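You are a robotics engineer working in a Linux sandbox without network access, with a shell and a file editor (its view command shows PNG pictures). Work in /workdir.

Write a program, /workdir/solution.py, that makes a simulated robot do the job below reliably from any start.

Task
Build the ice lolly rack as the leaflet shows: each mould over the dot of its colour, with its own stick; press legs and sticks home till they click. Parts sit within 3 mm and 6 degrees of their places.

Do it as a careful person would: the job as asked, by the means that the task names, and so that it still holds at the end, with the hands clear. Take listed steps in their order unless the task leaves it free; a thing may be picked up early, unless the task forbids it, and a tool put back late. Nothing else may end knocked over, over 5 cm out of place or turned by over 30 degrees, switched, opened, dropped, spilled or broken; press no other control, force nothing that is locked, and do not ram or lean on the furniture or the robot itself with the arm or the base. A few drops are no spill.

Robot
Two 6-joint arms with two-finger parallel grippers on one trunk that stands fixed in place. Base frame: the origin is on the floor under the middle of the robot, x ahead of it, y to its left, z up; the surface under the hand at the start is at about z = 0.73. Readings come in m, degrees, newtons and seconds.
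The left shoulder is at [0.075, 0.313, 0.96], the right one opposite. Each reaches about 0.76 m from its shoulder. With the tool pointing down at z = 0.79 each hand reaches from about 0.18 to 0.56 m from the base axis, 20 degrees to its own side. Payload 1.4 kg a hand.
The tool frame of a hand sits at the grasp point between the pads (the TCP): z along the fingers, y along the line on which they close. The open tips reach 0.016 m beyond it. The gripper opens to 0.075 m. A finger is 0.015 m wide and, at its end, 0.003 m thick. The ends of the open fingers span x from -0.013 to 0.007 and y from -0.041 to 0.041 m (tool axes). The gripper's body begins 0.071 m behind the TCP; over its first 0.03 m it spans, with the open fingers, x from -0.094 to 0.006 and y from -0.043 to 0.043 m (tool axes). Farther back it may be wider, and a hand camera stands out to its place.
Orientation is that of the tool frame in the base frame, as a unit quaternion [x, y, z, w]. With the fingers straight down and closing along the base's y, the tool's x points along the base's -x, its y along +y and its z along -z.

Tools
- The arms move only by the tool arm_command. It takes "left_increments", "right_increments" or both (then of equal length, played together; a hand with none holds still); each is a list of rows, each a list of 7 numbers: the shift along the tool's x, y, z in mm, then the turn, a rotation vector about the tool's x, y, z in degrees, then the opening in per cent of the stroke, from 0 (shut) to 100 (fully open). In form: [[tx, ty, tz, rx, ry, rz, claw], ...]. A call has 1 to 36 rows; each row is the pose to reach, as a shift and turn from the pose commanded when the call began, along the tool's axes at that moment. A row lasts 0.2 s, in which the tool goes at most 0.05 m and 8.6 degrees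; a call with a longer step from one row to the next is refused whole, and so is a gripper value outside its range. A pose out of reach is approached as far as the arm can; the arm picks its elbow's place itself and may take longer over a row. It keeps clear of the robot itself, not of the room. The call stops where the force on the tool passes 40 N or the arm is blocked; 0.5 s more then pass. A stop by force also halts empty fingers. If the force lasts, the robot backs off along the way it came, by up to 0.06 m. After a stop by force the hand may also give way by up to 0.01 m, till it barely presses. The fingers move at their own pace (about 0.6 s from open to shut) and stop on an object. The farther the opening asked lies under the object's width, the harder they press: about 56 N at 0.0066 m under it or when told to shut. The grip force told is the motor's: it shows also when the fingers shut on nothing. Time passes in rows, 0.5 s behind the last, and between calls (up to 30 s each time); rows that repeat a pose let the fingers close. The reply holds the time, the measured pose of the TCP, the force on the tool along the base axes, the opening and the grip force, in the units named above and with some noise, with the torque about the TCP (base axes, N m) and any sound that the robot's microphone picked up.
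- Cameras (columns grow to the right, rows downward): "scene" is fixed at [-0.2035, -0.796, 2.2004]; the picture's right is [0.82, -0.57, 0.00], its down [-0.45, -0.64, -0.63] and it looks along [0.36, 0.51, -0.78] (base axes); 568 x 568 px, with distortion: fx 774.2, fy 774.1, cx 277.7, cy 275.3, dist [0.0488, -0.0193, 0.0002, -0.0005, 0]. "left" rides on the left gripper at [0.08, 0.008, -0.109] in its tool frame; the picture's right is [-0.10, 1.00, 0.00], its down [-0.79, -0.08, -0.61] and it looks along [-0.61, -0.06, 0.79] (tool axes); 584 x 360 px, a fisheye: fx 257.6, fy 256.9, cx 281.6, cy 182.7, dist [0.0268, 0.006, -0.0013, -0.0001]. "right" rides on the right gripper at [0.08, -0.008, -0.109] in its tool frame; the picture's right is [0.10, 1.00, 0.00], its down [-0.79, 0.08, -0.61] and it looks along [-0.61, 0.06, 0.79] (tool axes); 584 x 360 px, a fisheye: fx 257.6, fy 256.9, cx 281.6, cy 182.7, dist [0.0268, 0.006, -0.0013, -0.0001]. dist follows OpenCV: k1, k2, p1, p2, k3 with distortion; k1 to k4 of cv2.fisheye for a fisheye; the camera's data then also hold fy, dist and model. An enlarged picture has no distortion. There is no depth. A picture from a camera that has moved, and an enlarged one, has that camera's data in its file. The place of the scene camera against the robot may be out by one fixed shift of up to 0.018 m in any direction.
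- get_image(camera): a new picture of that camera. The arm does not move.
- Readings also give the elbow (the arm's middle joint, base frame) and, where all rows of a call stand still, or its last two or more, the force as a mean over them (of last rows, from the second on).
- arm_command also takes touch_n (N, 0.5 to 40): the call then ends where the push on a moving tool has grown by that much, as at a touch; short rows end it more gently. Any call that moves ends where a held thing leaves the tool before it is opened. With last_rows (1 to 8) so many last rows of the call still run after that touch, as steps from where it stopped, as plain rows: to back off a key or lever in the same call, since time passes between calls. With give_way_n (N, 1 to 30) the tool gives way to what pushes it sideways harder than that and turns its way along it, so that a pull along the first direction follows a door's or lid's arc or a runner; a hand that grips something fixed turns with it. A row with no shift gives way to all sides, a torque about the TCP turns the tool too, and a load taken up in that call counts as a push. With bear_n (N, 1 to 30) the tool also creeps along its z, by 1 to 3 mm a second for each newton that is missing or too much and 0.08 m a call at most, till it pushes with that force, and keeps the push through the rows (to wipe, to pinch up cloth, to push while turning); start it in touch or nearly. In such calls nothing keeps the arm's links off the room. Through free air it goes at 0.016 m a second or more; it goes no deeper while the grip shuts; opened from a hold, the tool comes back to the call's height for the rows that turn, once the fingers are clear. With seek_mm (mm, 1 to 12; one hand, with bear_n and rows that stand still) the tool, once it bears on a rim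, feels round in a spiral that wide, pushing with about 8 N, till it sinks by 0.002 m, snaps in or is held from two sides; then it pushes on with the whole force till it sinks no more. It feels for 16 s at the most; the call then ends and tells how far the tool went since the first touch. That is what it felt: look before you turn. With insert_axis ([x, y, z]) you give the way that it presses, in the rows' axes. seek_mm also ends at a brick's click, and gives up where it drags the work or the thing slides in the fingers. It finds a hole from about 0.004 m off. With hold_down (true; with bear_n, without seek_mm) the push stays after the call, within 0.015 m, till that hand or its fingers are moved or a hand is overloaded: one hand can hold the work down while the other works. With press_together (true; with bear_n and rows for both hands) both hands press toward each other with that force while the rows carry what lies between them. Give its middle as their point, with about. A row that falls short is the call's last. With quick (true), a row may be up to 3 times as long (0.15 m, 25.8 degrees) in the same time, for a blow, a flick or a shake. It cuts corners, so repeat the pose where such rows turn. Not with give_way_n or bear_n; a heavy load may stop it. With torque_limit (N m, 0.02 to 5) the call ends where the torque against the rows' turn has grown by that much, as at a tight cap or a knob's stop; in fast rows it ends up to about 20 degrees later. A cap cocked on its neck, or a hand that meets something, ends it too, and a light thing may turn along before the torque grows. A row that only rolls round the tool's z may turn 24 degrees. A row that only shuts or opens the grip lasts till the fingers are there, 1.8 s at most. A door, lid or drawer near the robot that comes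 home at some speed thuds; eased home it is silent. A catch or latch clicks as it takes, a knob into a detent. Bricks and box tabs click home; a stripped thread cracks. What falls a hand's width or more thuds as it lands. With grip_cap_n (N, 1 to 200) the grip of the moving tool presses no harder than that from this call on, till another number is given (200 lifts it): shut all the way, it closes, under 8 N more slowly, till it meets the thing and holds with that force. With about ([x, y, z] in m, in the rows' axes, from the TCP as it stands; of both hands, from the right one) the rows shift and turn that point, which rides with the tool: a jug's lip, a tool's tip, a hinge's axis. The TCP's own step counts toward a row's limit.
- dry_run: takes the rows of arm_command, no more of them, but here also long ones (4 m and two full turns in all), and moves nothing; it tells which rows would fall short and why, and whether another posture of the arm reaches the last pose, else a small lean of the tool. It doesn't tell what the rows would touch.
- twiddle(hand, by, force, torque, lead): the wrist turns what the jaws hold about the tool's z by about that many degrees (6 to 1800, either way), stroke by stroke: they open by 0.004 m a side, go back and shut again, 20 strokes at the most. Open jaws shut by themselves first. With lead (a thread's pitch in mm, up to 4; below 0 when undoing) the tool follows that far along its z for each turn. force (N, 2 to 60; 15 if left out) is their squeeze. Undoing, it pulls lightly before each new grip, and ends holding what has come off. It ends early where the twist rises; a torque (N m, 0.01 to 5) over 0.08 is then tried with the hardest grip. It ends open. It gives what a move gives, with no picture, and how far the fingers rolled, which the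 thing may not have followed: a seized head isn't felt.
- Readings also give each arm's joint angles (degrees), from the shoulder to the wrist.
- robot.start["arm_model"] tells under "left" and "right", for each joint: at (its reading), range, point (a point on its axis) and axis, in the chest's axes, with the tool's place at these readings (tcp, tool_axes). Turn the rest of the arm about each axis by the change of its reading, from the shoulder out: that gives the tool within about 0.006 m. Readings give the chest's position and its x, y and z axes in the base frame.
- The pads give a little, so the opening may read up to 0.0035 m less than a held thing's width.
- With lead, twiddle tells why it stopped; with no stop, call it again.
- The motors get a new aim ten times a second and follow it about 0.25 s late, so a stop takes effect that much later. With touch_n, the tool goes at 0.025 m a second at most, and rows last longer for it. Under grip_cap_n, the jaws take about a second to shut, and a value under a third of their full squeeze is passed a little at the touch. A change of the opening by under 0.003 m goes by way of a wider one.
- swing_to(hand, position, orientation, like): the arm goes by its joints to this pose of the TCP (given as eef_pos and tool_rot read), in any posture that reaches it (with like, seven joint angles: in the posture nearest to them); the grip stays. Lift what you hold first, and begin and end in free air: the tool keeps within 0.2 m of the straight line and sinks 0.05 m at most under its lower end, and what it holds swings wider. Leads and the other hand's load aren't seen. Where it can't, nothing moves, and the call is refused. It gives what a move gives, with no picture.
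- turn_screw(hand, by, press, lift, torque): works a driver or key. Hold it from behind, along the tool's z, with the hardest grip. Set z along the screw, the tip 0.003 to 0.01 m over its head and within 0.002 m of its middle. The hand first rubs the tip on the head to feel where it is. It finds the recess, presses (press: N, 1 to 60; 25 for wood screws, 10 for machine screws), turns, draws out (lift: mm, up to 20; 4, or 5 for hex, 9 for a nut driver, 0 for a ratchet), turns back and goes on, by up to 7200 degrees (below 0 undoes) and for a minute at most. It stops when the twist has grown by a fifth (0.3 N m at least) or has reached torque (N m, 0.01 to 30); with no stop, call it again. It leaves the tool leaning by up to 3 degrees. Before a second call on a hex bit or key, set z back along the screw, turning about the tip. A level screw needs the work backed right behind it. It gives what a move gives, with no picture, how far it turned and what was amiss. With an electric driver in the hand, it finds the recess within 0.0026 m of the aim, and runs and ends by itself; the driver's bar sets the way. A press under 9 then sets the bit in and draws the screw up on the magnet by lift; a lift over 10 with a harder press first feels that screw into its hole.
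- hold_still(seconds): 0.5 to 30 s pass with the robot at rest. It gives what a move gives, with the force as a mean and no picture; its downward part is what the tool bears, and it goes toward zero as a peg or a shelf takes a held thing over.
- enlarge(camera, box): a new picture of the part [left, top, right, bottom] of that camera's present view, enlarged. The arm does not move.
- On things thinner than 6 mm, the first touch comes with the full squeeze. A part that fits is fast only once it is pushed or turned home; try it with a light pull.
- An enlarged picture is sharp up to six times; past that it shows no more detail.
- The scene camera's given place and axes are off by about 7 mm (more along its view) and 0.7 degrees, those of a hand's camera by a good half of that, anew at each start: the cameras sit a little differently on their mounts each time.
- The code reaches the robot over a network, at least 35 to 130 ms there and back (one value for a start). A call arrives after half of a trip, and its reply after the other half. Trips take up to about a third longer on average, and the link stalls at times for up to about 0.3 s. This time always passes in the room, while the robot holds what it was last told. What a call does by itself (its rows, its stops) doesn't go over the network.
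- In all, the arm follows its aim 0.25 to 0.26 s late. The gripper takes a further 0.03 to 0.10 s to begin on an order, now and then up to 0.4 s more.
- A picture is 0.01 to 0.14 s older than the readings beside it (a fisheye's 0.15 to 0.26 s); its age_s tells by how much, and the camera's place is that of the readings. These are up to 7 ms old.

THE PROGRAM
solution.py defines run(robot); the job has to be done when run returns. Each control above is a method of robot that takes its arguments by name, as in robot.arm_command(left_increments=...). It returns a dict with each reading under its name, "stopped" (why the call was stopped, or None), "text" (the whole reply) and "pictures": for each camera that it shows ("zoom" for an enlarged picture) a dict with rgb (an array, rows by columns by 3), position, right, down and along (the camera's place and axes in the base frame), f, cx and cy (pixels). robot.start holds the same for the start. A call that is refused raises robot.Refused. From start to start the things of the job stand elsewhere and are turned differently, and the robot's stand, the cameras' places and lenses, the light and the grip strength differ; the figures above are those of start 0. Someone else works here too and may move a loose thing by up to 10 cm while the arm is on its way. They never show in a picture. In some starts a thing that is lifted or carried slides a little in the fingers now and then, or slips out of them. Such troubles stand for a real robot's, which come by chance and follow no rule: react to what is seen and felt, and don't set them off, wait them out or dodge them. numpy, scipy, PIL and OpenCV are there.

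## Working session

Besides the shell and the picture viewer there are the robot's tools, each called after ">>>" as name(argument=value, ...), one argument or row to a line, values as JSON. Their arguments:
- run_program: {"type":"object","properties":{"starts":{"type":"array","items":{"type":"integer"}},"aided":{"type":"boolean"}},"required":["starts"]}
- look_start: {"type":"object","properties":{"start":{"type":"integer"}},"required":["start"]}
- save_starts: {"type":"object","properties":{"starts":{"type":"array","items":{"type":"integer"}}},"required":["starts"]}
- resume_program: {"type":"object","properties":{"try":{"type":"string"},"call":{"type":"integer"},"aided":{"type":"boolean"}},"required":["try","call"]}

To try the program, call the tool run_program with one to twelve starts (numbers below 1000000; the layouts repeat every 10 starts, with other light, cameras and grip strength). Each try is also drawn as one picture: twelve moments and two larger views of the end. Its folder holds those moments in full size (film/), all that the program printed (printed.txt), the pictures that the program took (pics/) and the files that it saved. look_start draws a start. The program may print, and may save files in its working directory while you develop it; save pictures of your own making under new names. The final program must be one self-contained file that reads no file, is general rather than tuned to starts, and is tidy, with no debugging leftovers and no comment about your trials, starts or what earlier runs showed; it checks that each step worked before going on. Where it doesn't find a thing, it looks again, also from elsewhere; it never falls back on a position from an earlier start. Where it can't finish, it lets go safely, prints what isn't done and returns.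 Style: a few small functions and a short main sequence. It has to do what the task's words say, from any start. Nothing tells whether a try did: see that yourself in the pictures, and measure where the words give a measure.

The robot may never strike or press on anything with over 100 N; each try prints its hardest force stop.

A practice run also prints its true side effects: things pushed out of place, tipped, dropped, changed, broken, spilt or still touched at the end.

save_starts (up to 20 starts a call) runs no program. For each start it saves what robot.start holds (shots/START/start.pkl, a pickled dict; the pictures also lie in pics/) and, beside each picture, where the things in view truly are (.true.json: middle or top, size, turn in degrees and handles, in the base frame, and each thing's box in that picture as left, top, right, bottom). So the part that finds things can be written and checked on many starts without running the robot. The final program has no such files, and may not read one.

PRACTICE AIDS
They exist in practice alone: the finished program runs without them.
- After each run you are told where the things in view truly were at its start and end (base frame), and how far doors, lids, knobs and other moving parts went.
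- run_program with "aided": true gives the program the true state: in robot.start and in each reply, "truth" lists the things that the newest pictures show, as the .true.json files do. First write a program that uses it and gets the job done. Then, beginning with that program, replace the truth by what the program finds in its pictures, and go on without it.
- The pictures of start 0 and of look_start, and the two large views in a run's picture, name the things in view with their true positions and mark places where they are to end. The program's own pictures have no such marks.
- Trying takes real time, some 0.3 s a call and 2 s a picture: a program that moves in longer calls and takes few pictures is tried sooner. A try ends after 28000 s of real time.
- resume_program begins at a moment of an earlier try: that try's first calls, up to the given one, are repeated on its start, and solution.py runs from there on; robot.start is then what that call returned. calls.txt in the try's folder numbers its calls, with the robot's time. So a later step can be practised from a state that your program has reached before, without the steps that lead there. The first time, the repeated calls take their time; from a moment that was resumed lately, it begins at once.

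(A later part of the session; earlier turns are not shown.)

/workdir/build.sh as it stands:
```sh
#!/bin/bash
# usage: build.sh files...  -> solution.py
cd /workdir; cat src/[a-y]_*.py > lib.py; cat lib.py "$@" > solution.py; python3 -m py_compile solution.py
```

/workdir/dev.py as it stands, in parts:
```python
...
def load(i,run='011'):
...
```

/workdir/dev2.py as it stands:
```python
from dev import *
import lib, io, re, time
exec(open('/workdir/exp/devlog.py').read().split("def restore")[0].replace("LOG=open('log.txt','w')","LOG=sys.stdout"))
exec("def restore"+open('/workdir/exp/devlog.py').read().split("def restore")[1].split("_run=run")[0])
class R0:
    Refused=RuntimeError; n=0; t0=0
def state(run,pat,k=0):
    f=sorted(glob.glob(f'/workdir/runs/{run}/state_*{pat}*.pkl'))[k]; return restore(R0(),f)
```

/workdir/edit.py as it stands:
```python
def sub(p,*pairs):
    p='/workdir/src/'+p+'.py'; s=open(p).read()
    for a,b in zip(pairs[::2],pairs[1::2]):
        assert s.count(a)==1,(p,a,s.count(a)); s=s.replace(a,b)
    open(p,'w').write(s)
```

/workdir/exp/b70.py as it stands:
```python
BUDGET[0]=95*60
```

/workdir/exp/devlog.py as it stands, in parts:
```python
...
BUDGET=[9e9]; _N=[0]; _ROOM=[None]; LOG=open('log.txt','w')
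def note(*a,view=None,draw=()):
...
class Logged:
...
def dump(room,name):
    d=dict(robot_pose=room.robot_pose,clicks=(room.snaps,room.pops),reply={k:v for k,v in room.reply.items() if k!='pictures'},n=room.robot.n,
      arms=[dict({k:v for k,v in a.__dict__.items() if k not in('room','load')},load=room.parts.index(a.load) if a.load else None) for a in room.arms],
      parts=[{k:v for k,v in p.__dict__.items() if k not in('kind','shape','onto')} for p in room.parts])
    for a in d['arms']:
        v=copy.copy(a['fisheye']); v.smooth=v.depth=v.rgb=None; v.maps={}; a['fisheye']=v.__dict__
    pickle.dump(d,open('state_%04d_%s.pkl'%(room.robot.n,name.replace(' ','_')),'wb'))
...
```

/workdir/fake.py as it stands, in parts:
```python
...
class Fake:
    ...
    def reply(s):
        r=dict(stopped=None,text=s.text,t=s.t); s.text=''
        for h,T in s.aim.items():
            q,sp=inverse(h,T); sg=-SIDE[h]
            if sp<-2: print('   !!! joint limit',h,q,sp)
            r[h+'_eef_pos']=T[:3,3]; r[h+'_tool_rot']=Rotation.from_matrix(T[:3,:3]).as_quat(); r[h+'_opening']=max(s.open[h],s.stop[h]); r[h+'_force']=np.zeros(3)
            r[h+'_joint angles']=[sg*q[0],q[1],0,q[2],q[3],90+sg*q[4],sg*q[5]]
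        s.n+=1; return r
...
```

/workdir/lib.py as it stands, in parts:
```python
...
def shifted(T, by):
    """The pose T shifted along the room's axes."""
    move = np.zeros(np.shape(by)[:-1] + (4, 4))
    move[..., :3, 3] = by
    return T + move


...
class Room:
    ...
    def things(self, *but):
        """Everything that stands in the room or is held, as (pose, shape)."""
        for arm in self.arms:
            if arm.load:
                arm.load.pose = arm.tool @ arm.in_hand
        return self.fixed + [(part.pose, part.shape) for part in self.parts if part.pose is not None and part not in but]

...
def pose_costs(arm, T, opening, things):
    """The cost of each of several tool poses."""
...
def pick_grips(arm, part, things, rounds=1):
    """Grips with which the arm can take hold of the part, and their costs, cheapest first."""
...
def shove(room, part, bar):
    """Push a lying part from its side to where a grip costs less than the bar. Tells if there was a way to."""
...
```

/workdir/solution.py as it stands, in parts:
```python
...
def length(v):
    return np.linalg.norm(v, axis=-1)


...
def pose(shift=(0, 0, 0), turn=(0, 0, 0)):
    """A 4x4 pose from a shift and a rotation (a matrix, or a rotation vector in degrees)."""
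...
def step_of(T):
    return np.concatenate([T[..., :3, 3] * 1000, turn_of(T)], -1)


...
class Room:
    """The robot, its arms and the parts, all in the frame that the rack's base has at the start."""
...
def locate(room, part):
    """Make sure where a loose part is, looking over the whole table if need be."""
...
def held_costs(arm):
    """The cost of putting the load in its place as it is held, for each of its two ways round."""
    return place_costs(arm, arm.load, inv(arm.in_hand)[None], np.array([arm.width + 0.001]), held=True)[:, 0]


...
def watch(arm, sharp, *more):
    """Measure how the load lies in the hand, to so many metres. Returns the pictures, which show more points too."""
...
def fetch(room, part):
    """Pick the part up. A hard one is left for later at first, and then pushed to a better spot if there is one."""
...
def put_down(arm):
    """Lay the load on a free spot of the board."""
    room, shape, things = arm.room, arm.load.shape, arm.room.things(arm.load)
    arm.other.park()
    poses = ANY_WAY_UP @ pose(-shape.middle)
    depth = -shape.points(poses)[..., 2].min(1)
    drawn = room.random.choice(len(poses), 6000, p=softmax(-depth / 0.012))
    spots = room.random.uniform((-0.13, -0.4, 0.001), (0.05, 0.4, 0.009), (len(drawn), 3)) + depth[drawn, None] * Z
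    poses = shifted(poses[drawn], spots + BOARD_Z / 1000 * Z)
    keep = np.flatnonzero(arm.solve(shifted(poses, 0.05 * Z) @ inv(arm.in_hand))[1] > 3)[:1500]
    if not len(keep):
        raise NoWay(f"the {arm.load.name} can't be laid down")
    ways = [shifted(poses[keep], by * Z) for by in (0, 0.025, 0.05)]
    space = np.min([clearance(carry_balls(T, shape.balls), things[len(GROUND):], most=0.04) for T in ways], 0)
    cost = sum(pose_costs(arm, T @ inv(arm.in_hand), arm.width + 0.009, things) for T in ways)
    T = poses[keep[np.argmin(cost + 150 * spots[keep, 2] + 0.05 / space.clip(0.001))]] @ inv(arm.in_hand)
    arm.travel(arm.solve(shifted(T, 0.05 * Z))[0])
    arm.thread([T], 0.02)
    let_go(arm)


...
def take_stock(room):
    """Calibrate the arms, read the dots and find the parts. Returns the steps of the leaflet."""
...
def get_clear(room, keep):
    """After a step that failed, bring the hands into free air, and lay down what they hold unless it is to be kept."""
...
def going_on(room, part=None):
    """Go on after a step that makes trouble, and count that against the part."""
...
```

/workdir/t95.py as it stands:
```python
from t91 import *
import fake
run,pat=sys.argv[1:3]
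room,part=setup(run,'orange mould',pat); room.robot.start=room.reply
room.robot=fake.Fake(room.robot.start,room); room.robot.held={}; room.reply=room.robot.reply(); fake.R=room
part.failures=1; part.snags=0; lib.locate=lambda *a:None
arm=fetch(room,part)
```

```bash
cd /workdir && ls runs | tail -25; grep -n -E "=====|TROUBLE|try |shove|spots|strokes|gripped" runs/029_start108/log.txt | sed -n 1,120p | cut -c1-220
```

```text
025_start89
026_start90
026_start91
026_start92
026_start93
026_start94
026_start95
026_start96
026_start97
026_start98
026_start99
027_start4
027_start9
028_start91
029_start100
029_start101
029_start102
029_start103
029_start104
029_start105
029_start106
029_start107
029_start108
029_start109
030_start3
25:#146 t203 r506 c56 ===== pan 0 
27:#152 t242 r545 c59 try right 2.002 [  1.     1.     6.75  25.45 203.43  -0.74  -1.14] 0 
29:#159 t256 r563 c59 gripped [-1.14 -0.77 -0.08  0.04  0.32 -0.01] 0.0547 0.0565 
31:#160 t259 r567 c59 TROUBLE the pan has left the hand 
32:#160 t259 r567 c59 ===== pan 1 
34:#166 t266 r588 c68 try right 2.517 [  1.     1.    24.97  21.32 191.09  -0.5    1.07] 0 
36:#174 t287 r610 c68 gripped [-0.07  0.42 -0.91 -0.08  0.1   0.35] 0.0021 0.0565 
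37:#176 t292 r614 c68 TROUBLE the fingers have missed the pan 
40:#188 t315 r645 c69 ===== pan 2 
43:#197 t333 r668 c71 try right 1.878 [  1.     1.     2.29  25.47 158.34   1.02  -1.23] 0 
45:#207 t347 r686 c71 gripped [-0.42 -0.95  0.19  0.17 -0.23 -0.1 ] 0.0552 0.0565 
47:#208 t350 r689 c71 TROUBLE the pan has left the hand 
48:#208 t350 r689 c71 ===== pan 3 
50:#214 t359 r708 c77 try right 2.301 [  1.     1.    -9.83  25.41 230.31  -1.54  -1.85] 0 
52:#221 t375 r727 c77 gripped [-0.54  0.31  0.68 -0.25 -0.03  0.16] 0.0553 0.0565 
70:#252 t422 r805 c79 ===== leg 0 
72:#260 t437 r830 c84 try left 0.4317 [  0.     1.    -6.    30.   197.44   0.     0.  ] 0 
74:#269 t455 r848 c84 gripped [-0.61  0.47 -0.85 -0.23 -0.39 -0.07] 0.007 0.0085 
85:#287 t482 r900 c85 TROUBLE the left arm falls short 
86:#292 t490 r914 c85 ===== leg 1 
108:#324 t532 r990 c87 ===== leg 0 
110:#332 t547 r1020 c98 try right 1.413 [  1.     0.    -0.2   32.17 121.22   2.45  -0.07] 0 
112:#342 t578 r1054 c98 gripped [-0.64  0.14 -0.37  0.21  0.34  0.29] 0.0553 0.0565 
132:#374 t628 r1148 c100 ===== plate 0 
134:#383 t646 r1173 c103 try right 0.6538 [  1.     0.     1.    -5.   144.83   0.     0.  ] 0 
136:#392 t662 r1194 c103 gripped [-0.56  0.09 -0.53 -0.01 -0.09 -0.4 ] 0.0558 0.0565 
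167:#472 t801 r1427 c113 ===== red mould 0 
169:#482 t823 r1456 c117 try left 1.829 [  1.     0.     1.58  13.81 114.96  -2.77  -1.95] 0 
171:#491 t839 r1476 c117 gripped [-0.04  0.3  -0.37  0.01  0.    0.05] 0.0388 0.0385 
184:#515 t876 r1545 c119 ===== orange mould 0 
187:#525 t899 r1575 c122 TROUBLE neither hand can get at the orange mould 
188:#525 t899 r1575 c122 ===== yellow mould 0 
190:#531 t912 r1597 c125 try right 1.778 [  1.     0.     8.13  14.93 142.96  -1.4   -0.09] 0 
192:#545 t939 r1633 c125 gripped [ 1.24 -0.46  0.63  0.12  0.31  0.05] 0.039 0.0385 
201:#559 t960 r1670 c125 ===== green mould 0 
203:#568 t978 r1695 c128 try left 1.626 [  0.     1.     4.    14.   229.58   0.     0.  ] 0 
205:#578 t998 r1718 c128 gripped [-0.06 -0.   -0.18  0.23  0.25 -0.29] 0.0228 0.0225 
218:#598 t1031 r1773 c131 ===== blue mould 0 
220:#607 t1047 r1797 c134 try left 2.171 [  0.     0.    -3.    15.   122.41   0.     0.  ] 0 
222:#618 t1066 r1819 c134 gripped [-0.6   0.81 -0.16  0.12  0.18  0.13] 0.0229 0.0225 
241:#653 t1128 r1936 c147 ===== purple mould 0 
243:#662 t1145 r1968 c155 try left 6.163 [  1.     1.    -7.36  14.35 253.7   -2.33  -1.11] 0 
245:#671 t1168 r1993 c156 gripped [ 0.43  1.1   0.2  -0.19  0.16 -0.03] 0.0394 0.0385 
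250:#690 t1203 r2058 c157 gripped [ 0.79 -0.41  0.05  0.14  0.05  0.24] 0.0208 0.0225 
255:#707 t1231 r2118 c163 gripped [ 0.31  0.4   0.27 -0.12  0.03 -0.26] 0.023 0.0225 
269:#735 t1276 r2199 c165 ===== orange mould 1 
271:#745 t1297 r2232 c172 try left 9.096 [  1.     1.     9.3  -46.96 317.38 -16.01   3.68] 0 
272:#745 t1297 r2233 c173 try left 10.24 [  1.     1.     8.73   0.52 324.04  -0.93  20.19] 0 
274:#764 t1328 r2268 c174 gripped [-0.82  0.66  0.05 -0.    0.21  0.13] 0.0018 0.0485 
275:#766 t1334 r2275 c174 TROUBLE the fingers have missed the orange mould 
278:#776 t1349 r2299 c176 ===== orange mould 2 
282:#793 t1377 r2344 c181 TROUBLE neither hand can get at the orange mould 
283:#793 t1377 r2344 c181 ===== orange mould 3 
285:#799 t1388 r2362 c185 TROUBLE neither hand can get at the orange mould 
286:#799 t1388 r2362 c185 ===== orange mould 4 
288:#805 t1400 r2408 c214 spots [(array([35.,  0.,  0.]), 27.7), (array([24.75, 24.75,  0.  ]), 27.6), (array([ 0., 35.,  0.]), 29.2), (array([-24.75,  24.75,   0.  ]), 32.6), (array([-35.,   0.,   0.]), 33.7), (array([-
289:#805 t1400 r2408 c214 TROUBLE neither hand can get at the orange mould 
290:#805 t1400 r2408 c214 ===== orange mould 5 
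293:#811 t1436 r2480 c246 spots [(array([35.,  0.,  0.]), 28.4), (array([24.75, 24.75,  0.  ]), 28.6), (array([ 0., 35.,  0.]), 30.0), (array([-24.75,  24.75,   0.  ]), 32.4), (array([-35.,   0.,   0.]), 32.9), (array([-
294:#811 t1436 r2480 c246 TROUBLE neither hand can get at the orange mould 
295:#811 t1436 r2480 c246 ===== orange mould 6 
297:#818 t1477 r2548 c276 spots [(array([35.,  0.,  0.]), 29.5), (array([24.75, 24.75,  0.  ]), 30.2), (array([ 0., 35.,  0.]), 31.4), (array([-24.75,  24.75,   0.  ]), 34.8), (array([-35.,   0.,   0.]), 32.3), (array([-
298:#818 t1477 r2548 c276 TROUBLE neither hand can get at the orange mould 
299:#818 t1477 r2548 c276 ===== orange mould 7 
301:#825 t1518 r2623 c308 spots [(array([35.,  0.,  0.]), 28.6), (array([24.75, 24.75,  0.  ]), 28.8), (array([ 0., 35.,  0.]), 30.1), (array([-24.75,  24.75,   0.  ]), 34.6), (array([-35.,   0.,   0.]), 33.0), (array([-
302:#825 t1518 r2623 c308 TROUBLE neither hand can get at the orange mould 
303:#825 t1518 r2623 c308 ===== orange mould 8 
305:#832 t1558 r2696 c339 spots [(array([35.,  0.,  0.]), 29.1), (array([24.75, 24.75,  0.  ]), 28.7), (array([ 0., 35.,  0.]), 30.2), (array([-24.75,  24.75,   0.  ]), 33.8), (array([-35.,   0.,   0.]), 33.2), (array([-
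306:#832 t1558 r2696 c339 TROUBLE neither hand can get at the orange mould 
307:#832 t1558 r2696 c339 ===== orange mould 9 
310:#838 t1595 r2767 c372 spots [(array([35.,  0.,  0.]), 28.5), (array([24.75, 24.75,  0.  ]), 28.5), (array([ 0., 35.,  0.]), 29.4), (array([-24.75,  24.75,   0.  ]), 32.3), (array([-35.,   0.,   0.]), 33.1), (array([-
311:#838 t1595 r2767 c372 TROUBLE neither hand can get at the orange mould 
312:#838 t1595 r2767 c372 ===== orange mould 10 
315:#845 t1636 r2829 c398 spots [(array([35.,  0.,  0.]), 28.0), (array([24.75, 24.75,  0.  ]), 27.0), (array([ 0., 35.,  0.]), 28.6), (array([-24.75,  24.75,   0.  ]), 33.7), (array([-35.,   0.,   0.]), 29.9), (array([-
316:#845 t1636 r2829 c398 TROUBLE neither hand can get at the orange mould 
317:#845 t1636 r2829 c398 ===== orange mould 11 
319:#852 t1673 r2892 c426 spots [(array([35.,  0.,  0.]), 28.7), (array([24.75, 24.75,  0.  ]), 28.1), (array([ 0., 35.,  0.]), 29.5), (array([-24.75,  24.75,   0.  ]), 33.1), (array([-35.,   0.,   0.]), 33.9), (array([-
320:#852 t1673 r2892 c426 TROUBLE neither hand can get at the orange mould 
321:#852 t1673 r2892 c426 ===== orange mould 12 
323:#858 t1706 r2949 c451 spots [(array([35.,  0.,  0.]), 27.9), (array([24.75, 24.75,  0.  ]), 27.8), (array([ 0., 35.,  0.]), 29.2), (array([-24.75,  24.75,   0.  ]), 32.7), (array([-35.,   0.,   0.]), 34.2), (array([-
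324:#858 t1706 r2949 c451 TROUBLE neither hand can get at the orange mould 
325:#858 t1706 r2949 c451 ===== orange mould 13 
327:#864 t1739 r3014 c483 spots [(array([35.,  0.,  0.]), 28.4), (array([24.75, 24.75,  0.  ]), 28.8), (array([ 0., 35.,  0.]), 29.6), (array([-24.75,  24.75,   0.  ]), 33.7), (array([-35.,   0.,   0.]), 35.7), (array([-
328:#864 t1739 r3014 c483 TROUBLE neither hand can get at the orange mould 
336:#923 t1867 r3169 c485 ===== red stick 0 
338:#933 t1888 r3200 c494 try right 4.316 [  1.     0.    -0.01 -41.47 238.8   -9.86 -13.  ] 0 
340:#944 t1914 r3224 c495 gripped [-0.84 -1.01 -0.62  0.02  0.3  -0.09] 0.0107 0.0105 
348:#975 t1971 r3328 c497 gripped [-0.56 -0.42 -0.14  0.06 -0.36  0.07] 0.0189 0.0205 
379:#1010 t2024 r3439 c499 ===== yellow stick 0 
381:#1018 t2039 r3465 c508 try right 3.209 [  1.     0.    -6.46 -24.64 289.64   3.84   3.08] 0 
383:#1028 t2059 r3485 c508 gripped [-0.5  -0.18 -0.81 -0.03 -0.19  0.48] 0.0111 0.0105 
387:#1042 t2085 r3528 c508 gripped [ 0.8   0.54  0.13 -0.25 -0.32 -0.05] 0.0087 0.0085 
410:#1072 t2130 r3613 c510 ===== green stick 0 
412:#1080 t2146 r3638 c517 try right 3.317 [  1.     1.    -3.26 -22.94 338.04  -1.24   3.19] 0 
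414:#1088 t2163 r3655 c517 gripped [ 0.22  0.35  0.23 -0.15  0.07  0.06] 0.0109 0.0105 
419:#1106 t2191 r3703 c518 gripped [0.28 0.52 0.22 0.   0.04 0.12] 0.0093 0.0085 
444:#1149 t2262 r3822 c522 ===== blue stick 0 
448:#1167 t2294 r3868 c530 try right 4.68 [  1.     0.     4.94 -22.04 321.35 -13.16  -4.65] 0 
450:#1176 t2317 r3894 c530 gripped [-0.03  0.94 -0.84  0.01  0.28  0.34] 0.011 0.0105 
459:#1208 t2381 r4006 c534 gripped [-0.85 -0.33 -0.05 -0.14  0.1   0.4 ] 0.009 0.0085 
486:#1245 t2433 r4097 c537 ===== purple stick 0 
488:#1253 t2451 r4115 c540 try right 1.009 [  0.     1.     2.75  25.43 222.47  -4.16  -0.84] 0 
490:#1261 t2470 r4134 c542 gripped [ 1.09  0.43  0.03 -0.31  0.12 -0.11] 0.0093 0.0085 
549:#1338 t2609 r4345 c552 ===== orange mould 14 
552:#1345 t2622 r4390 c581 spots [(array([35.,  0.,  0.]), 29.2), (array([24.75, 24.75,  0.  ]), 29.8), (array([ 0., 35.,  0.]), 31.6), (array([-24.75,  24.75,   0.  ]), 34.0), (array([-35.,   0.,   0.]), 34.3), (array([
553:#1345 t2622 r4390 c581 TROUBLE neither hand can get at the orange mould 
```

```bash
cd /workdir && cat > e1.py <<'EOF'
from edit import sub
sub('k_moves', "shove(room, part, min(least - 1.5, 6))", "shove(room, part, min(least - 1.5, 8.5))",
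 "pick_grips(arm, moved, things)[1]", "pick_grips(arm, moved, things, 2)[1]",
 "(costs < 9).sum(), costs.min(initial=99))", "(costs < 10).sum(), costs.min(initial=99))",
 "[:min((costs < 9).sum(), 6)]", "[:min((costs < 10).sum(), 6)]",
 "sum(pose_costs(arm, shifted(poses, by * Z), 0.003, room.things()) for by in (0.007, 0.04, 0.04))", "sum(pose_costs(arm, shifted(poses, by * Z), 0.003, room.things()) for by in (0.007, 0.02, 0.04))")
EOF
PYTHONPATH=. python3 e1.py && ./build.sh exp/devlog.py exp/b70.py && export OMP_NUM_THREADS=1 && (time python3 t95.py 029_start108 'done_purple*mould' > o1.txt 2>&1 & (time python3 t95.py 024_start78 'done_purple*mould') > o2.txt 2>&1; wait); cut -c1-600 o1.txt o2.txt; cut -c1-700 log.txt | tail -30
```

```text
#1 t0 c48 spots [(17.2, [35.0, 0.0]), (21.7, [25.0, 25.0]), (25.6, [0.0, 35.0]), (19.2, [-35.0, 0.0]), (4.3, [-25.0, -25.0]), (6.7, [-0.0, -35.0]), (6.8, [25.0, -25.0]), (22.6, [70.0, 0.0]), (27.6, [49.0, 49.0]), (35.9, [0.0, 70.0]), (22.4, [-70.0, 0.0]), (7.2, [-0.0, -70.0]), (20.3, [49.0, -49.0])]
#1 t0 c51 strokes left [-24.75 -24.75   0.  ] 0 10.56
#1 t0 c51 strokes right [-24.75 -24.75   0.  ] 0 99
#1 t0 c51 try left [np.float64(10.270568300019889), np.float64(7.241722431931175)] [  1.     1.     5.78 -44.   315.52 -11.2    2.42   6.63   0.19] 0
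#3 t5 c52 try left [np.float64(10.270568300019889), np.float64(7.241722431931175)] [  1.     1.     5.78 -44.   315.52 -11.2    2.42   6.63   0.19] 0.005
Traceback (most recent call last):
  File "/workdir/t95.py", line 7, in <module>
    arm=fetch(room,part)
  File "/workdir/lib.py", line 1804, in fetch
    raise NoWay(f"neither hand can get at the {part.name}")
lib.NoWay: neither hand can get at the orange mould
#1 t0 c48 spots [(15.6, [35.0, 0.0]), (22.1, [25.0, 25.0]), (24.6, [0.0, 35.0]), (18.5, [-35.0, 0.0]), (3.5, [-25.0, -25.0]), (6.2, [-0.0, -35.0]), (6.8, [25.0, -25.0]), (22.0, [70.0, 0.0]), (26.0, [49.0, 49.0]), (35.6, [0.0, 70.0]), (21.4, [-70.0, 0.0]), (5.7, [-0.0, -70.0]), (18.7, [49.0, -49.0])]
#1 t0 c51 strokes left [-24.75 -24.75   0.  ] 1 9.884
#1 t0 c51 strokes right [-24.75 -24.75   0.  ] 0 99
#1 t0 c54 strokes left [ -0. -70.   0.] 100 7.582
#1 t0 c54 strokes right [ -0. -70.   0.] 0 99
#1 t0 c57 strokes left [ -0. -35.   0.] 100 7.275
#1 t0 c57 strokes right [ -0. -35.   0.] 0 99
#4 t7 c57 shove left 13.26 [ -0. -70.   0.] [ 31.15  10.45 -12.77] [ 0.72  0.31 -0.62]
#19 t34 c63 try left [np.float64(7.510032462814045), np.float64(4.474010610563035)] [  1.     1.     8.9  -62.54 303.04   0.63   1.37   0.44   2.36] 0

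real	1m3.495s
user	1m1.018s
sys	0m1.928s
real	0m53.691s
user	0m51.148s
sys	0m1.907s
cut: log.txt: No such file or directory
```

```bash
cd /workdir && cat > exp/e13.py <<'EOF'
def run(robot):
    room=Room(Logged(robot))
    try:
        take_stock(room)
        orange,purple=([p for p in room.parts if p.name==n][0] for n in ('orange mould','purple mould'))
        note('orange at',step_of(orange.pose),'purple',step_of(purple.pose))
        if length(orange.pose[:3,3]-purple.pose[:3,3])<0.13:
            for k in range(3):
                note('===== purple',k)
                with going_on(room,purple):
                    locate(room,purple); arm=fetch(room,purple); put_down(arm); break
        orange.failures=1
        while orange.failures<8:
            note('===== orange',orange.failures,orange.snags,step_of(orange.pose)); dump(room,'orange')
            with going_on(room,orange):
                locate(room,orange); note('at',step_of(orange.pose)); arm=fetch(room,orange); watch(arm,0.002); note('SUCCESS',held_costs(arm)); print('SUCCESS',orange.failures); put_down(arm); break
    except Exception: traceback.print_exc(file=LOG); LOG.flush()
EOF
cat > exp/b25.py <<'EOF'
BUDGET[0]=24*60
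EOF
./build.sh exp/devlog.py exp/b25.py exp/e13.py && sed -i 's/(0.05, 0.4, 0.009)/(0.05, 0.12, 0.009)/' solution.py && grep -n "0.12, 0.009" solution.py; grep -n "orange at\|purple" runs/029_start103/log.txt | head; python3 - <<'EOF'
import pickle,glob,numpy as np
for r in ('029_start103','029_start108'):
    d=pickle.load(open(glob.glob(f'/workdir/runs/{r}/state_*surveyed.pkl')[0],'rb'))
    for p in d['parts']: print(r,p['name'],p['pose'][:3,3].round(3))
EOF
```

```text
1850:    spots = room.random.uniform((-0.13, -0.4, 0.001), (0.05, 0.12, 0.009), (len(drawn), 3)) + depth[drawn, None] * Z
24:#143 t200 r474 c46 [('base', 1.0), ('pan', 0.74), ('leg', 0.86), ('leg', 0.85), ('plate', 0.9), ('red mould', 0.9), ('orange mould', 0.82), ('yellow mould', 0.85), ('green mould', 0.75), ('blue mould', 0.69), ('purple mould', 0.8), ('red stick', 0.79), ('orange stick', 0.82), ('yellow stick', 0.87), ('green stick', 0.72), ('blue stick', 0.88), ('purple stick', 0.8)] 
226:#635 t1068 r1838 c129 ===== purple mould 0 
241:#676 t1136 r1942 c134 sits purple mould 0.7778 [-0.03 -0.54 -0.2   0.17  0.14 -0.27] 0.2486 [102]
242:#676 t1136 r1942 c134 sits purple mould 0.7778 [-0.03 -0.54 -0.2   0.17  0.14 -0.27] 0.2486 [103]
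624:#1568 t2717 r4430 c461 ===== purple stick 0 
656:#1623 t2809 r4606 c469 sits purple stick 0.6031 [-1.63 -1.34  0.03 -0.12 -0.55  0.66] 0.1725 [202]
657:#1623 t2809 r4606 c469 sits purple stick 0.6031 [-1.63 -1.34  0.03 -0.12 -0.55  0.66] 0.1725 [203]
685:#1648 t2860 r4671 c475 sits purple stick 0.6419 [-1.95 -1.12  0.33  0.6  -0.19 -0.08] 0.4526 [231]
686:#1648 t2860 r4671 c475 sits purple stick 0.6419 [-1.95 -1.12  0.33  0.6  -0.19 -0.08] 0.4526 [232]
687:#1648 t2860 r4671 c475 sits purple stick 0.6419 [-1.95 -1.12  0.33  0.6  -0.19 -0.08] 0.4526 [233]
029_start103 base [0. 0. 0.]
029_start103 pan [-0.152 -0.374 -0.019]
029_start103 leg [-0.08   0.254 -0.005]
029_start103 leg [-0.08   0.334 -0.005]
029_start103 plate [-0.125 -0.     0.   ]
029_start103 red mould [0.165 0.459 0.038]
029_start103 orange mould [ 0.046  0.348 -0.003]
029_start103 yellow mould [0.148 0.258 0.048]
029_start103 green mould [-0.061  0.395  0.046]
029_start103 blue mould [ 0.095 -0.021  0.047]
029_start103 purple mould [0.006 0.288 0.044]
029_start103 red stick [ 0.037 -0.323 -0.004]
029_start103 orange stick [-0.048 -0.18  -0.004]
029_start103 yellow stick [ 0.013 -0.468 -0.008]
029_start103 green stick [ 0.076 -0.135 -0.004]
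029_start103 blue stick [ 0.023 -0.206 -0.005]
029_start103 purple stick [ 0.012 -0.403 -0.005]
029_start108 base [0. 0. 0.]
029_start108 pan [-0.082 -0.406 -0.02 ]
029_start108 leg [-0.08   0.256 -0.003]
029_start108 leg [-0.08   0.335 -0.004]
029_start108 plate [-0.125  0.     0.001]
029_start108 red mould [0.174 0.296 0.037]
029_start108 orange mould [0.244 0.464 0.003]
029_start108 yellow mould [-0.125  0.199  0.047]
029_start108 green mould [-0.039  0.396  0.048]
029_start108 blue mould [0.027 0.316 0.047]
029_start108 purple mould [0.1   0.386 0.05 ]
029_start108 red stick [ 0.079  0.037 -0.002]
029_start108 orange stick [ 0.037 -0.469 -0.015]
029_start108 yellow stick [-0.166 -0.165 -0.003]
029_start108 green stick [ 0.041 -0.331 -0.004]
029_start108 blue stick [ 0.119  0.012 -0.005]
029_start108 purple stick [ 0.043 -0.403 -0.005]
```

```bash
cd /workdir && cat > t97.py <<'EOF'
from dev2 import *
import fake
run=sys.argv[1]
room=state(run,'surveyed',0); part=[p for p in room.parts if p.name=='orange mould'][0]
for p in room.parts:
    if p.name in sys.argv[2:]: p.done=True; p.pose=p.goal
room.robot.start=room.reply
room.robot=fake.Fake(room.robot.start,room); room.robot.held={}; room.reply=room.robot.reply(); fake.R=room
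part.failures=1; part.snags=2; lib.locate=lambda *a:None
arm=fetch(room,part)
EOF
export OMP_NUM_THREADS=1; (python3 t97.py 029_start108 > o1.txt 2>&1 & python3 t97.py 029_start103 'purple mould' > o2.txt 2>&1; wait); cut -c1-600 o1.txt o2.txt
```

```text
#1 t0 c16 try left [np.float64(2.893276029649032), np.float64(0.45811180551710107)] [  0.     1.     6.4  -43.89 356.93  -0.18  -0.69  -1.59  -1.32] 0
#1 t0 c63 spots [(8.3, [35.0, 0.0]), (15.0, [25.0, 25.0]), (6.5, [0.0, 35.0]), (1.6, [-25.0, 25.0]), (1.2, [-35.0, 0.0]), (1.6, [-25.0, -25.0]), (9.0, [-0.0, -35.0]), (14.5, [25.0, -25.0]), (16.7, [70.0, 0.0]), (7.1, [49.0, 49.0]), (6.1, [0.0, 70.0]), (3.8, [-49.0, 49.0]), (7.8, [-70.0, 0.0]), (1.9, [-49.0, -49.0]), (9.9, [-0.0, -70.0]), (19.0, [49.0, -49.0])]
#1 t0 c68 strokes left [-35.   0.   0.] 100 4.111
#1 t0 c68 strokes right [-35.   0.   0.] 0 99
#1 t0 c74 strokes left [-24.75  24.75   0.  ] 100 1.505
#1 t0 c74 strokes right [-24.75  24.75   0.  ] 0 99
#1 t0 c80 strokes left [-24.75 -24.75   0.  ] 100 2.072
#1 t0 c80 strokes right [-24.75 -24.75   0.  ] 0 99
#1 t0 c85 strokes left [-49.5 -49.5   0. ] 100 5.933
#1 t0 c85 strokes right [-49.5 -49.5   0. ] 0 99
#1 t0 c90 strokes left [-49.5  49.5   0. ] 100 3.465
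#1 t0 c90 strokes right [-49.5  49.5   0. ] 0 99
#1 t0 c95 strokes left [ 0. 70.  0.] 100 0.1218
#1 t0 c95 strokes right [ 0. 70.  0.] 0 99
#3 t5 c95 shove left 3.071 [-24.75  24.75   0.  ] [35.87  5.18 11.74] [ 0.55  0.65 -0.53]
#14 t24 c101 try left [np.float64(1.0807488095624656), np.float64(0.8425743102847842)] [  1.     0.     4.79 -27.61 215.86   5.47  -1.28  -0.46   0.2 ] 0
```

```bash
cd /workdir && cat > t98.py <<'EOF'
from dev2 import *
for run in ('029_start108','025_start88','024_start78','026_start98'):
  for pat in ('surveyed','done_yellow*mould','done_purple*mould'):
    try: room=state(run,pat,0)
    except Exception as e: print(run,pat,e); continue
    part=[p for p in room.parts if p.name=='orange mould'][0]
    print(run,pat,step_of(part.pose),part.pose[:3,2].round(2),round(float(part.score),2))
EOF
python3 t98.py; sed -n 184,187p runs/029_start108/log.txt; sed -n 269,276p runs/029_start108/log.txt
```

```text
029_start108 surveyed [ 244.21  464.34    3.15 -133.6    38.49  -65.05] [ 0.81  0.19 -0.55] 0.72
029_start108 done_yellow*mould [257.69 464.98 -16.43  59.57  75.87  82.03] [0.97 0.24 0.07] 0.78
029_start108 done_purple*mould [257.69 464.98 -16.43  59.57  75.87  82.03] [0.97 0.24 0.07] 0.78
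025_start88 surveyed [258.62 464.33 -14.82  56.    71.47  84.55] [0.96 0.24 0.16] 0.7
025_start88 done_yellow*mould [256.95 463.88 -14.11  59.72  75.94  82.11] [0.97 0.24 0.07] 0.72
025_start88 done_purple*mould [256.95 463.88 -14.11  59.72  75.94  82.11] [0.97 0.24 0.07] 0.72
024_start78 surveyed [257.36 464.4  -12.18  70.62  89.09  72.23] [ 0.95  0.23 -0.21] 0.67
024_start78 done_yellow*mould [257.45 464.34 -14.89  58.79  75.41  81.75] [0.97 0.24 0.08] 0.75
024_start78 done_purple*mould [257.45 464.34 -14.89  58.79  75.41  81.75] [0.97 0.24 0.08] 0.75
026_start98 surveyed [255.78 463.39 -11.96  71.12  89.88  70.63] [ 0.95  0.22 -0.23] 0.62
026_start98 done_yellow*mould [256.66 463.27 -16.11  59.41  76.29  81.93] [0.97 0.25 0.07] 0.74
026_start98 done_purple*mould list index out of range
#515 t876 r1545 c119 ===== orange mould 0 
#525 t899 r1572 c119 inspect 0.1067 [-5.24  4.36  5.79  2.12 -2.45  1.21] [069]
#525 t899 r1573 c120 inspect wider 0.02 0.7806 [070]
#525 t899 r1575 c122 TROUBLE neither hand can get at the orange mould 
#735 t1276 r2199 c165 ===== orange mould 1 
#745 t1297 r2225 c165 inspect 0.8028 [-1.46  0.88 -0.55  0.02  0.06  0.34] [119]
#745 t1297 r2232 c172 try left 9.096 [  1.     1.     9.3  -46.96 317.38 -16.01   3.68] 0 
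#745 t1297 r2233 c173 try left 10.24 [  1.     1.     8.73   0.52 324.04  -0.93  20.19] 0 
#749 t1309 r2248 c174 pre-grasp 0.7016 [ 1.56  0.68  0.27  0.5   0.01 -0.2 ] [120]
#764 t1328 r2268 c174 gripped [-0.82  0.66  0.05 -0.    0.21  0.13] 0.0018 0.0485 
#766 t1334 r2275 c174 TROUBLE the fingers have missed the orange mould 
#776 t1349 r2299 c176 find rack 0.7848 [121]
```

```bash
cd /workdir && sed -i "s/^for p in room.parts:/part.pose=[p for p in state(run,'done_yellow*mould',0).parts if p.name=='orange mould'][0].pose; lib._ROOM[0]=room\nfor p in room.parts:/" t97.py && export OMP_NUM_THREADS=1; (python3 t97.py 029_start108 > o1.txt 2>&1 & python3 t97.py 025_start88 'purple mould' > o2.txt 2>&1; wait); cut -c1-600 o1.txt o2.txt
```

```text
Traceback (most recent call last):
  File "/workdir/t97.py", line 5, in <module>
    part.pose=[p for p in state(run,'done_yellow*mould',0).parts if p.name=='orange mould'][0].pose; lib._ROOM[0]=room
                                                                                                     ^^^^^^^^^
AttributeError: module 'lib' has no attribute '_ROOM'
Traceback (most recent call last):
  File "/workdir/t97.py", line 5, in <module>
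    part.pose=[p for p in state(run,'done_yellow*mould',0).parts if p.name=='orange mould'][0].pose; lib._ROOM[0]=room
                                                                                                     ^^^^^^^^^
AttributeError: module 'lib' has no attribute '_ROOM'
```

```bash
cd /workdir && cat dev2.py; sed -i "s/; lib._ROOM\[0\]=room//" t97.py && export OMP_NUM_THREADS=1; (python3 t97.py 029_start108 > o1.txt 2>&1 & python3 t97.py 025_start88 'purple mould' > o2.txt 2>&1; wait); cut -c1-600 o1.txt o2.txt
```

```text
from dev import *
import lib, io, re, time
exec(open('/workdir/exp/devlog.py').read().split("def restore")[0].replace("LOG=open('log.txt','w')","LOG=sys.stdout"))
exec("def restore"+open('/workdir/exp/devlog.py').read().split("def restore")[1].split("_run=run")[0])
class R0:
    Refused=RuntimeError; n=0; t0=0
def state(run,pat,k=0):
    f=sorted(glob.glob(f'/workdir/runs/{run}/state_*{pat}*.pkl'))[k]; return restore(R0(),f)
#1 t0 c48 spots [(17.1, [35.0, 0.0]), (21.2, [25.0, 25.0]), (24.9, [0.0, 35.0]), (19.0, [-35.0, 0.0]), (3.5, [-25.0, -25.0]), (6.4, [-0.0, -35.0]), (7.5, [25.0, -25.0]), (22.0, [70.0, 0.0]), (26.5, [49.0, 49.0]), (34.9, [0.0, 70.0]), (21.9, [-70.0, 0.0]), (7.7, [-0.0, -70.0]), (18.9, [49.0, -49.0])]
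#1 t0 c51 strokes left [-24.75 -24.75   0.  ] 0 11.57
#1 t0 c51 strokes right [-24.75 -24.75   0.  ] 0 99
#1 t0 c54 strokes left [ -0. -35.   0.] 3 9.207
#1 t0 c54 strokes right [ -0. -35.   0.] 0 99
#1 t0 c58 strokes left [ 24.75 -24.75   0.  ] 0 10.57
#1 t0 c58 strokes right [ 24.75 -24.75   0.  ] 0 99
#1 t0 c62 strokes left [ -0. -70.   0.] 0 12.66
#1 t0 c62 strokes right [ -0. -70.   0.] 0 99
#3 t6 c62 shove left 15.58 [ -0. -35.   0.] [ 28.61  10.17 -12.36] [ 0.71  0.3  -0.63]
#20 t34 c72 try left [np.float64(7.5140419467986295), np.float64(5.078877722666698)] [  1.     1.     3.44 -55.05 308.61  14.2   13.95  -1.28   4.2 ] 0
#1 t0 c52 spots [(9.5, [35.0, 0.0]), (19.8, [25.0, 25.0]), (23.5, [0.0, 35.0]), (10.9, [-35.0, 0.0]), (2.9, [-25.0, -25.0]), (4.8, [-0.0, -35.0]), (6.7, [25.0, -25.0]), (20.4, [70.0, 0.0]), (25.4, [49.0, 49.0]), (35.1, [0.0, 70.0]), (20.1, [-70.0, 0.0]), (5.0, [-0.0, -70.0]), (17.7, [49.0, -49.0])]
#1 t0 c55 strokes left [-24.75 -24.75   0.  ] 95 8.909
#1 t0 c55 strokes right [-24.75 -24.75   0.  ] 0 99
#1 t0 c59 strokes left [ -0. -35.   0.] 12 9.278
#1 t0 c59 strokes right [ -0. -35.   0.] 0 99
#1 t0 c62 strokes left [ -0. -70.   0.] 0 10.82
#1 t0 c62 strokes right [ -0. -70.   0.] 0 99
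#1 t0 c65 strokes left [ 24.75 -24.75   0.  ] 88 9.194
#1 t0 c65 strokes right [ 24.75 -24.75   0.  ] 0 99
#3 t6 c65 shove left 11.8 [-24.75 -24.75   0.  ] [26.26 14.29 19.41] [ 0.81  0.24 -0.53]
#28 t42 c71 try left [np.float64(4.530000971314991), np.float64(2.069215241833858)] [  1.     1.     7.33 -40.37 305.25  -0.33   1.93  -1.21  -2.54] 0
```

```bash
cd /workdir && cat > exp/e13.py <<'EOF'
def run(robot):
    room=Room(Logged(robot))
    try:
        take_stock(room)
        orange,purple,red=([p for p in room.parts if p.name==n][0] for n in ('orange mould','purple mould','red mould'))
        note('orange at',step_of(orange.pose),'purple',step_of(purple.pose))
        for other in ([purple] if orange.pose[0,3]<0.15 else [red,purple]):
            for k in range(3):
                note('=====',other.name,k)
                with going_on(room,other):
                    locate(room,other); arm=fetch(room,other); put_down(arm); break
                get_clear(room,False)
        orange.failures=1
        while orange.failures<8:
            note('===== orange',orange.failures,orange.snags,step_of(orange.pose)); dump(room,'orange')
            with going_on(room,orange):
                locate(room,orange); note('at',step_of(orange.pose)); arm=fetch(room,orange); watch(arm,0.002); note('SUCCESS',held_costs(arm)); print('SUCCESS',orange.failures); put_down(arm); break
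            get_clear(room,False)
    except Exception: traceback.print_exc(file=LOG); LOG.flush()
EOF
./build.sh exp/devlog.py exp/b25.py exp/e13.py && sed -i 's/(0.05, 0.4, 0.009)/(0.05, 0.12, 0.009)/' solution.py && grep -n "0.12, 0.009" solution.py
```

```text
1850:    spots = room.random.uniform((-0.13, -0.4, 0.001), (0.05, 0.12, 0.009), (len(drawn), 3)) + depth[drawn, None] * Z
```

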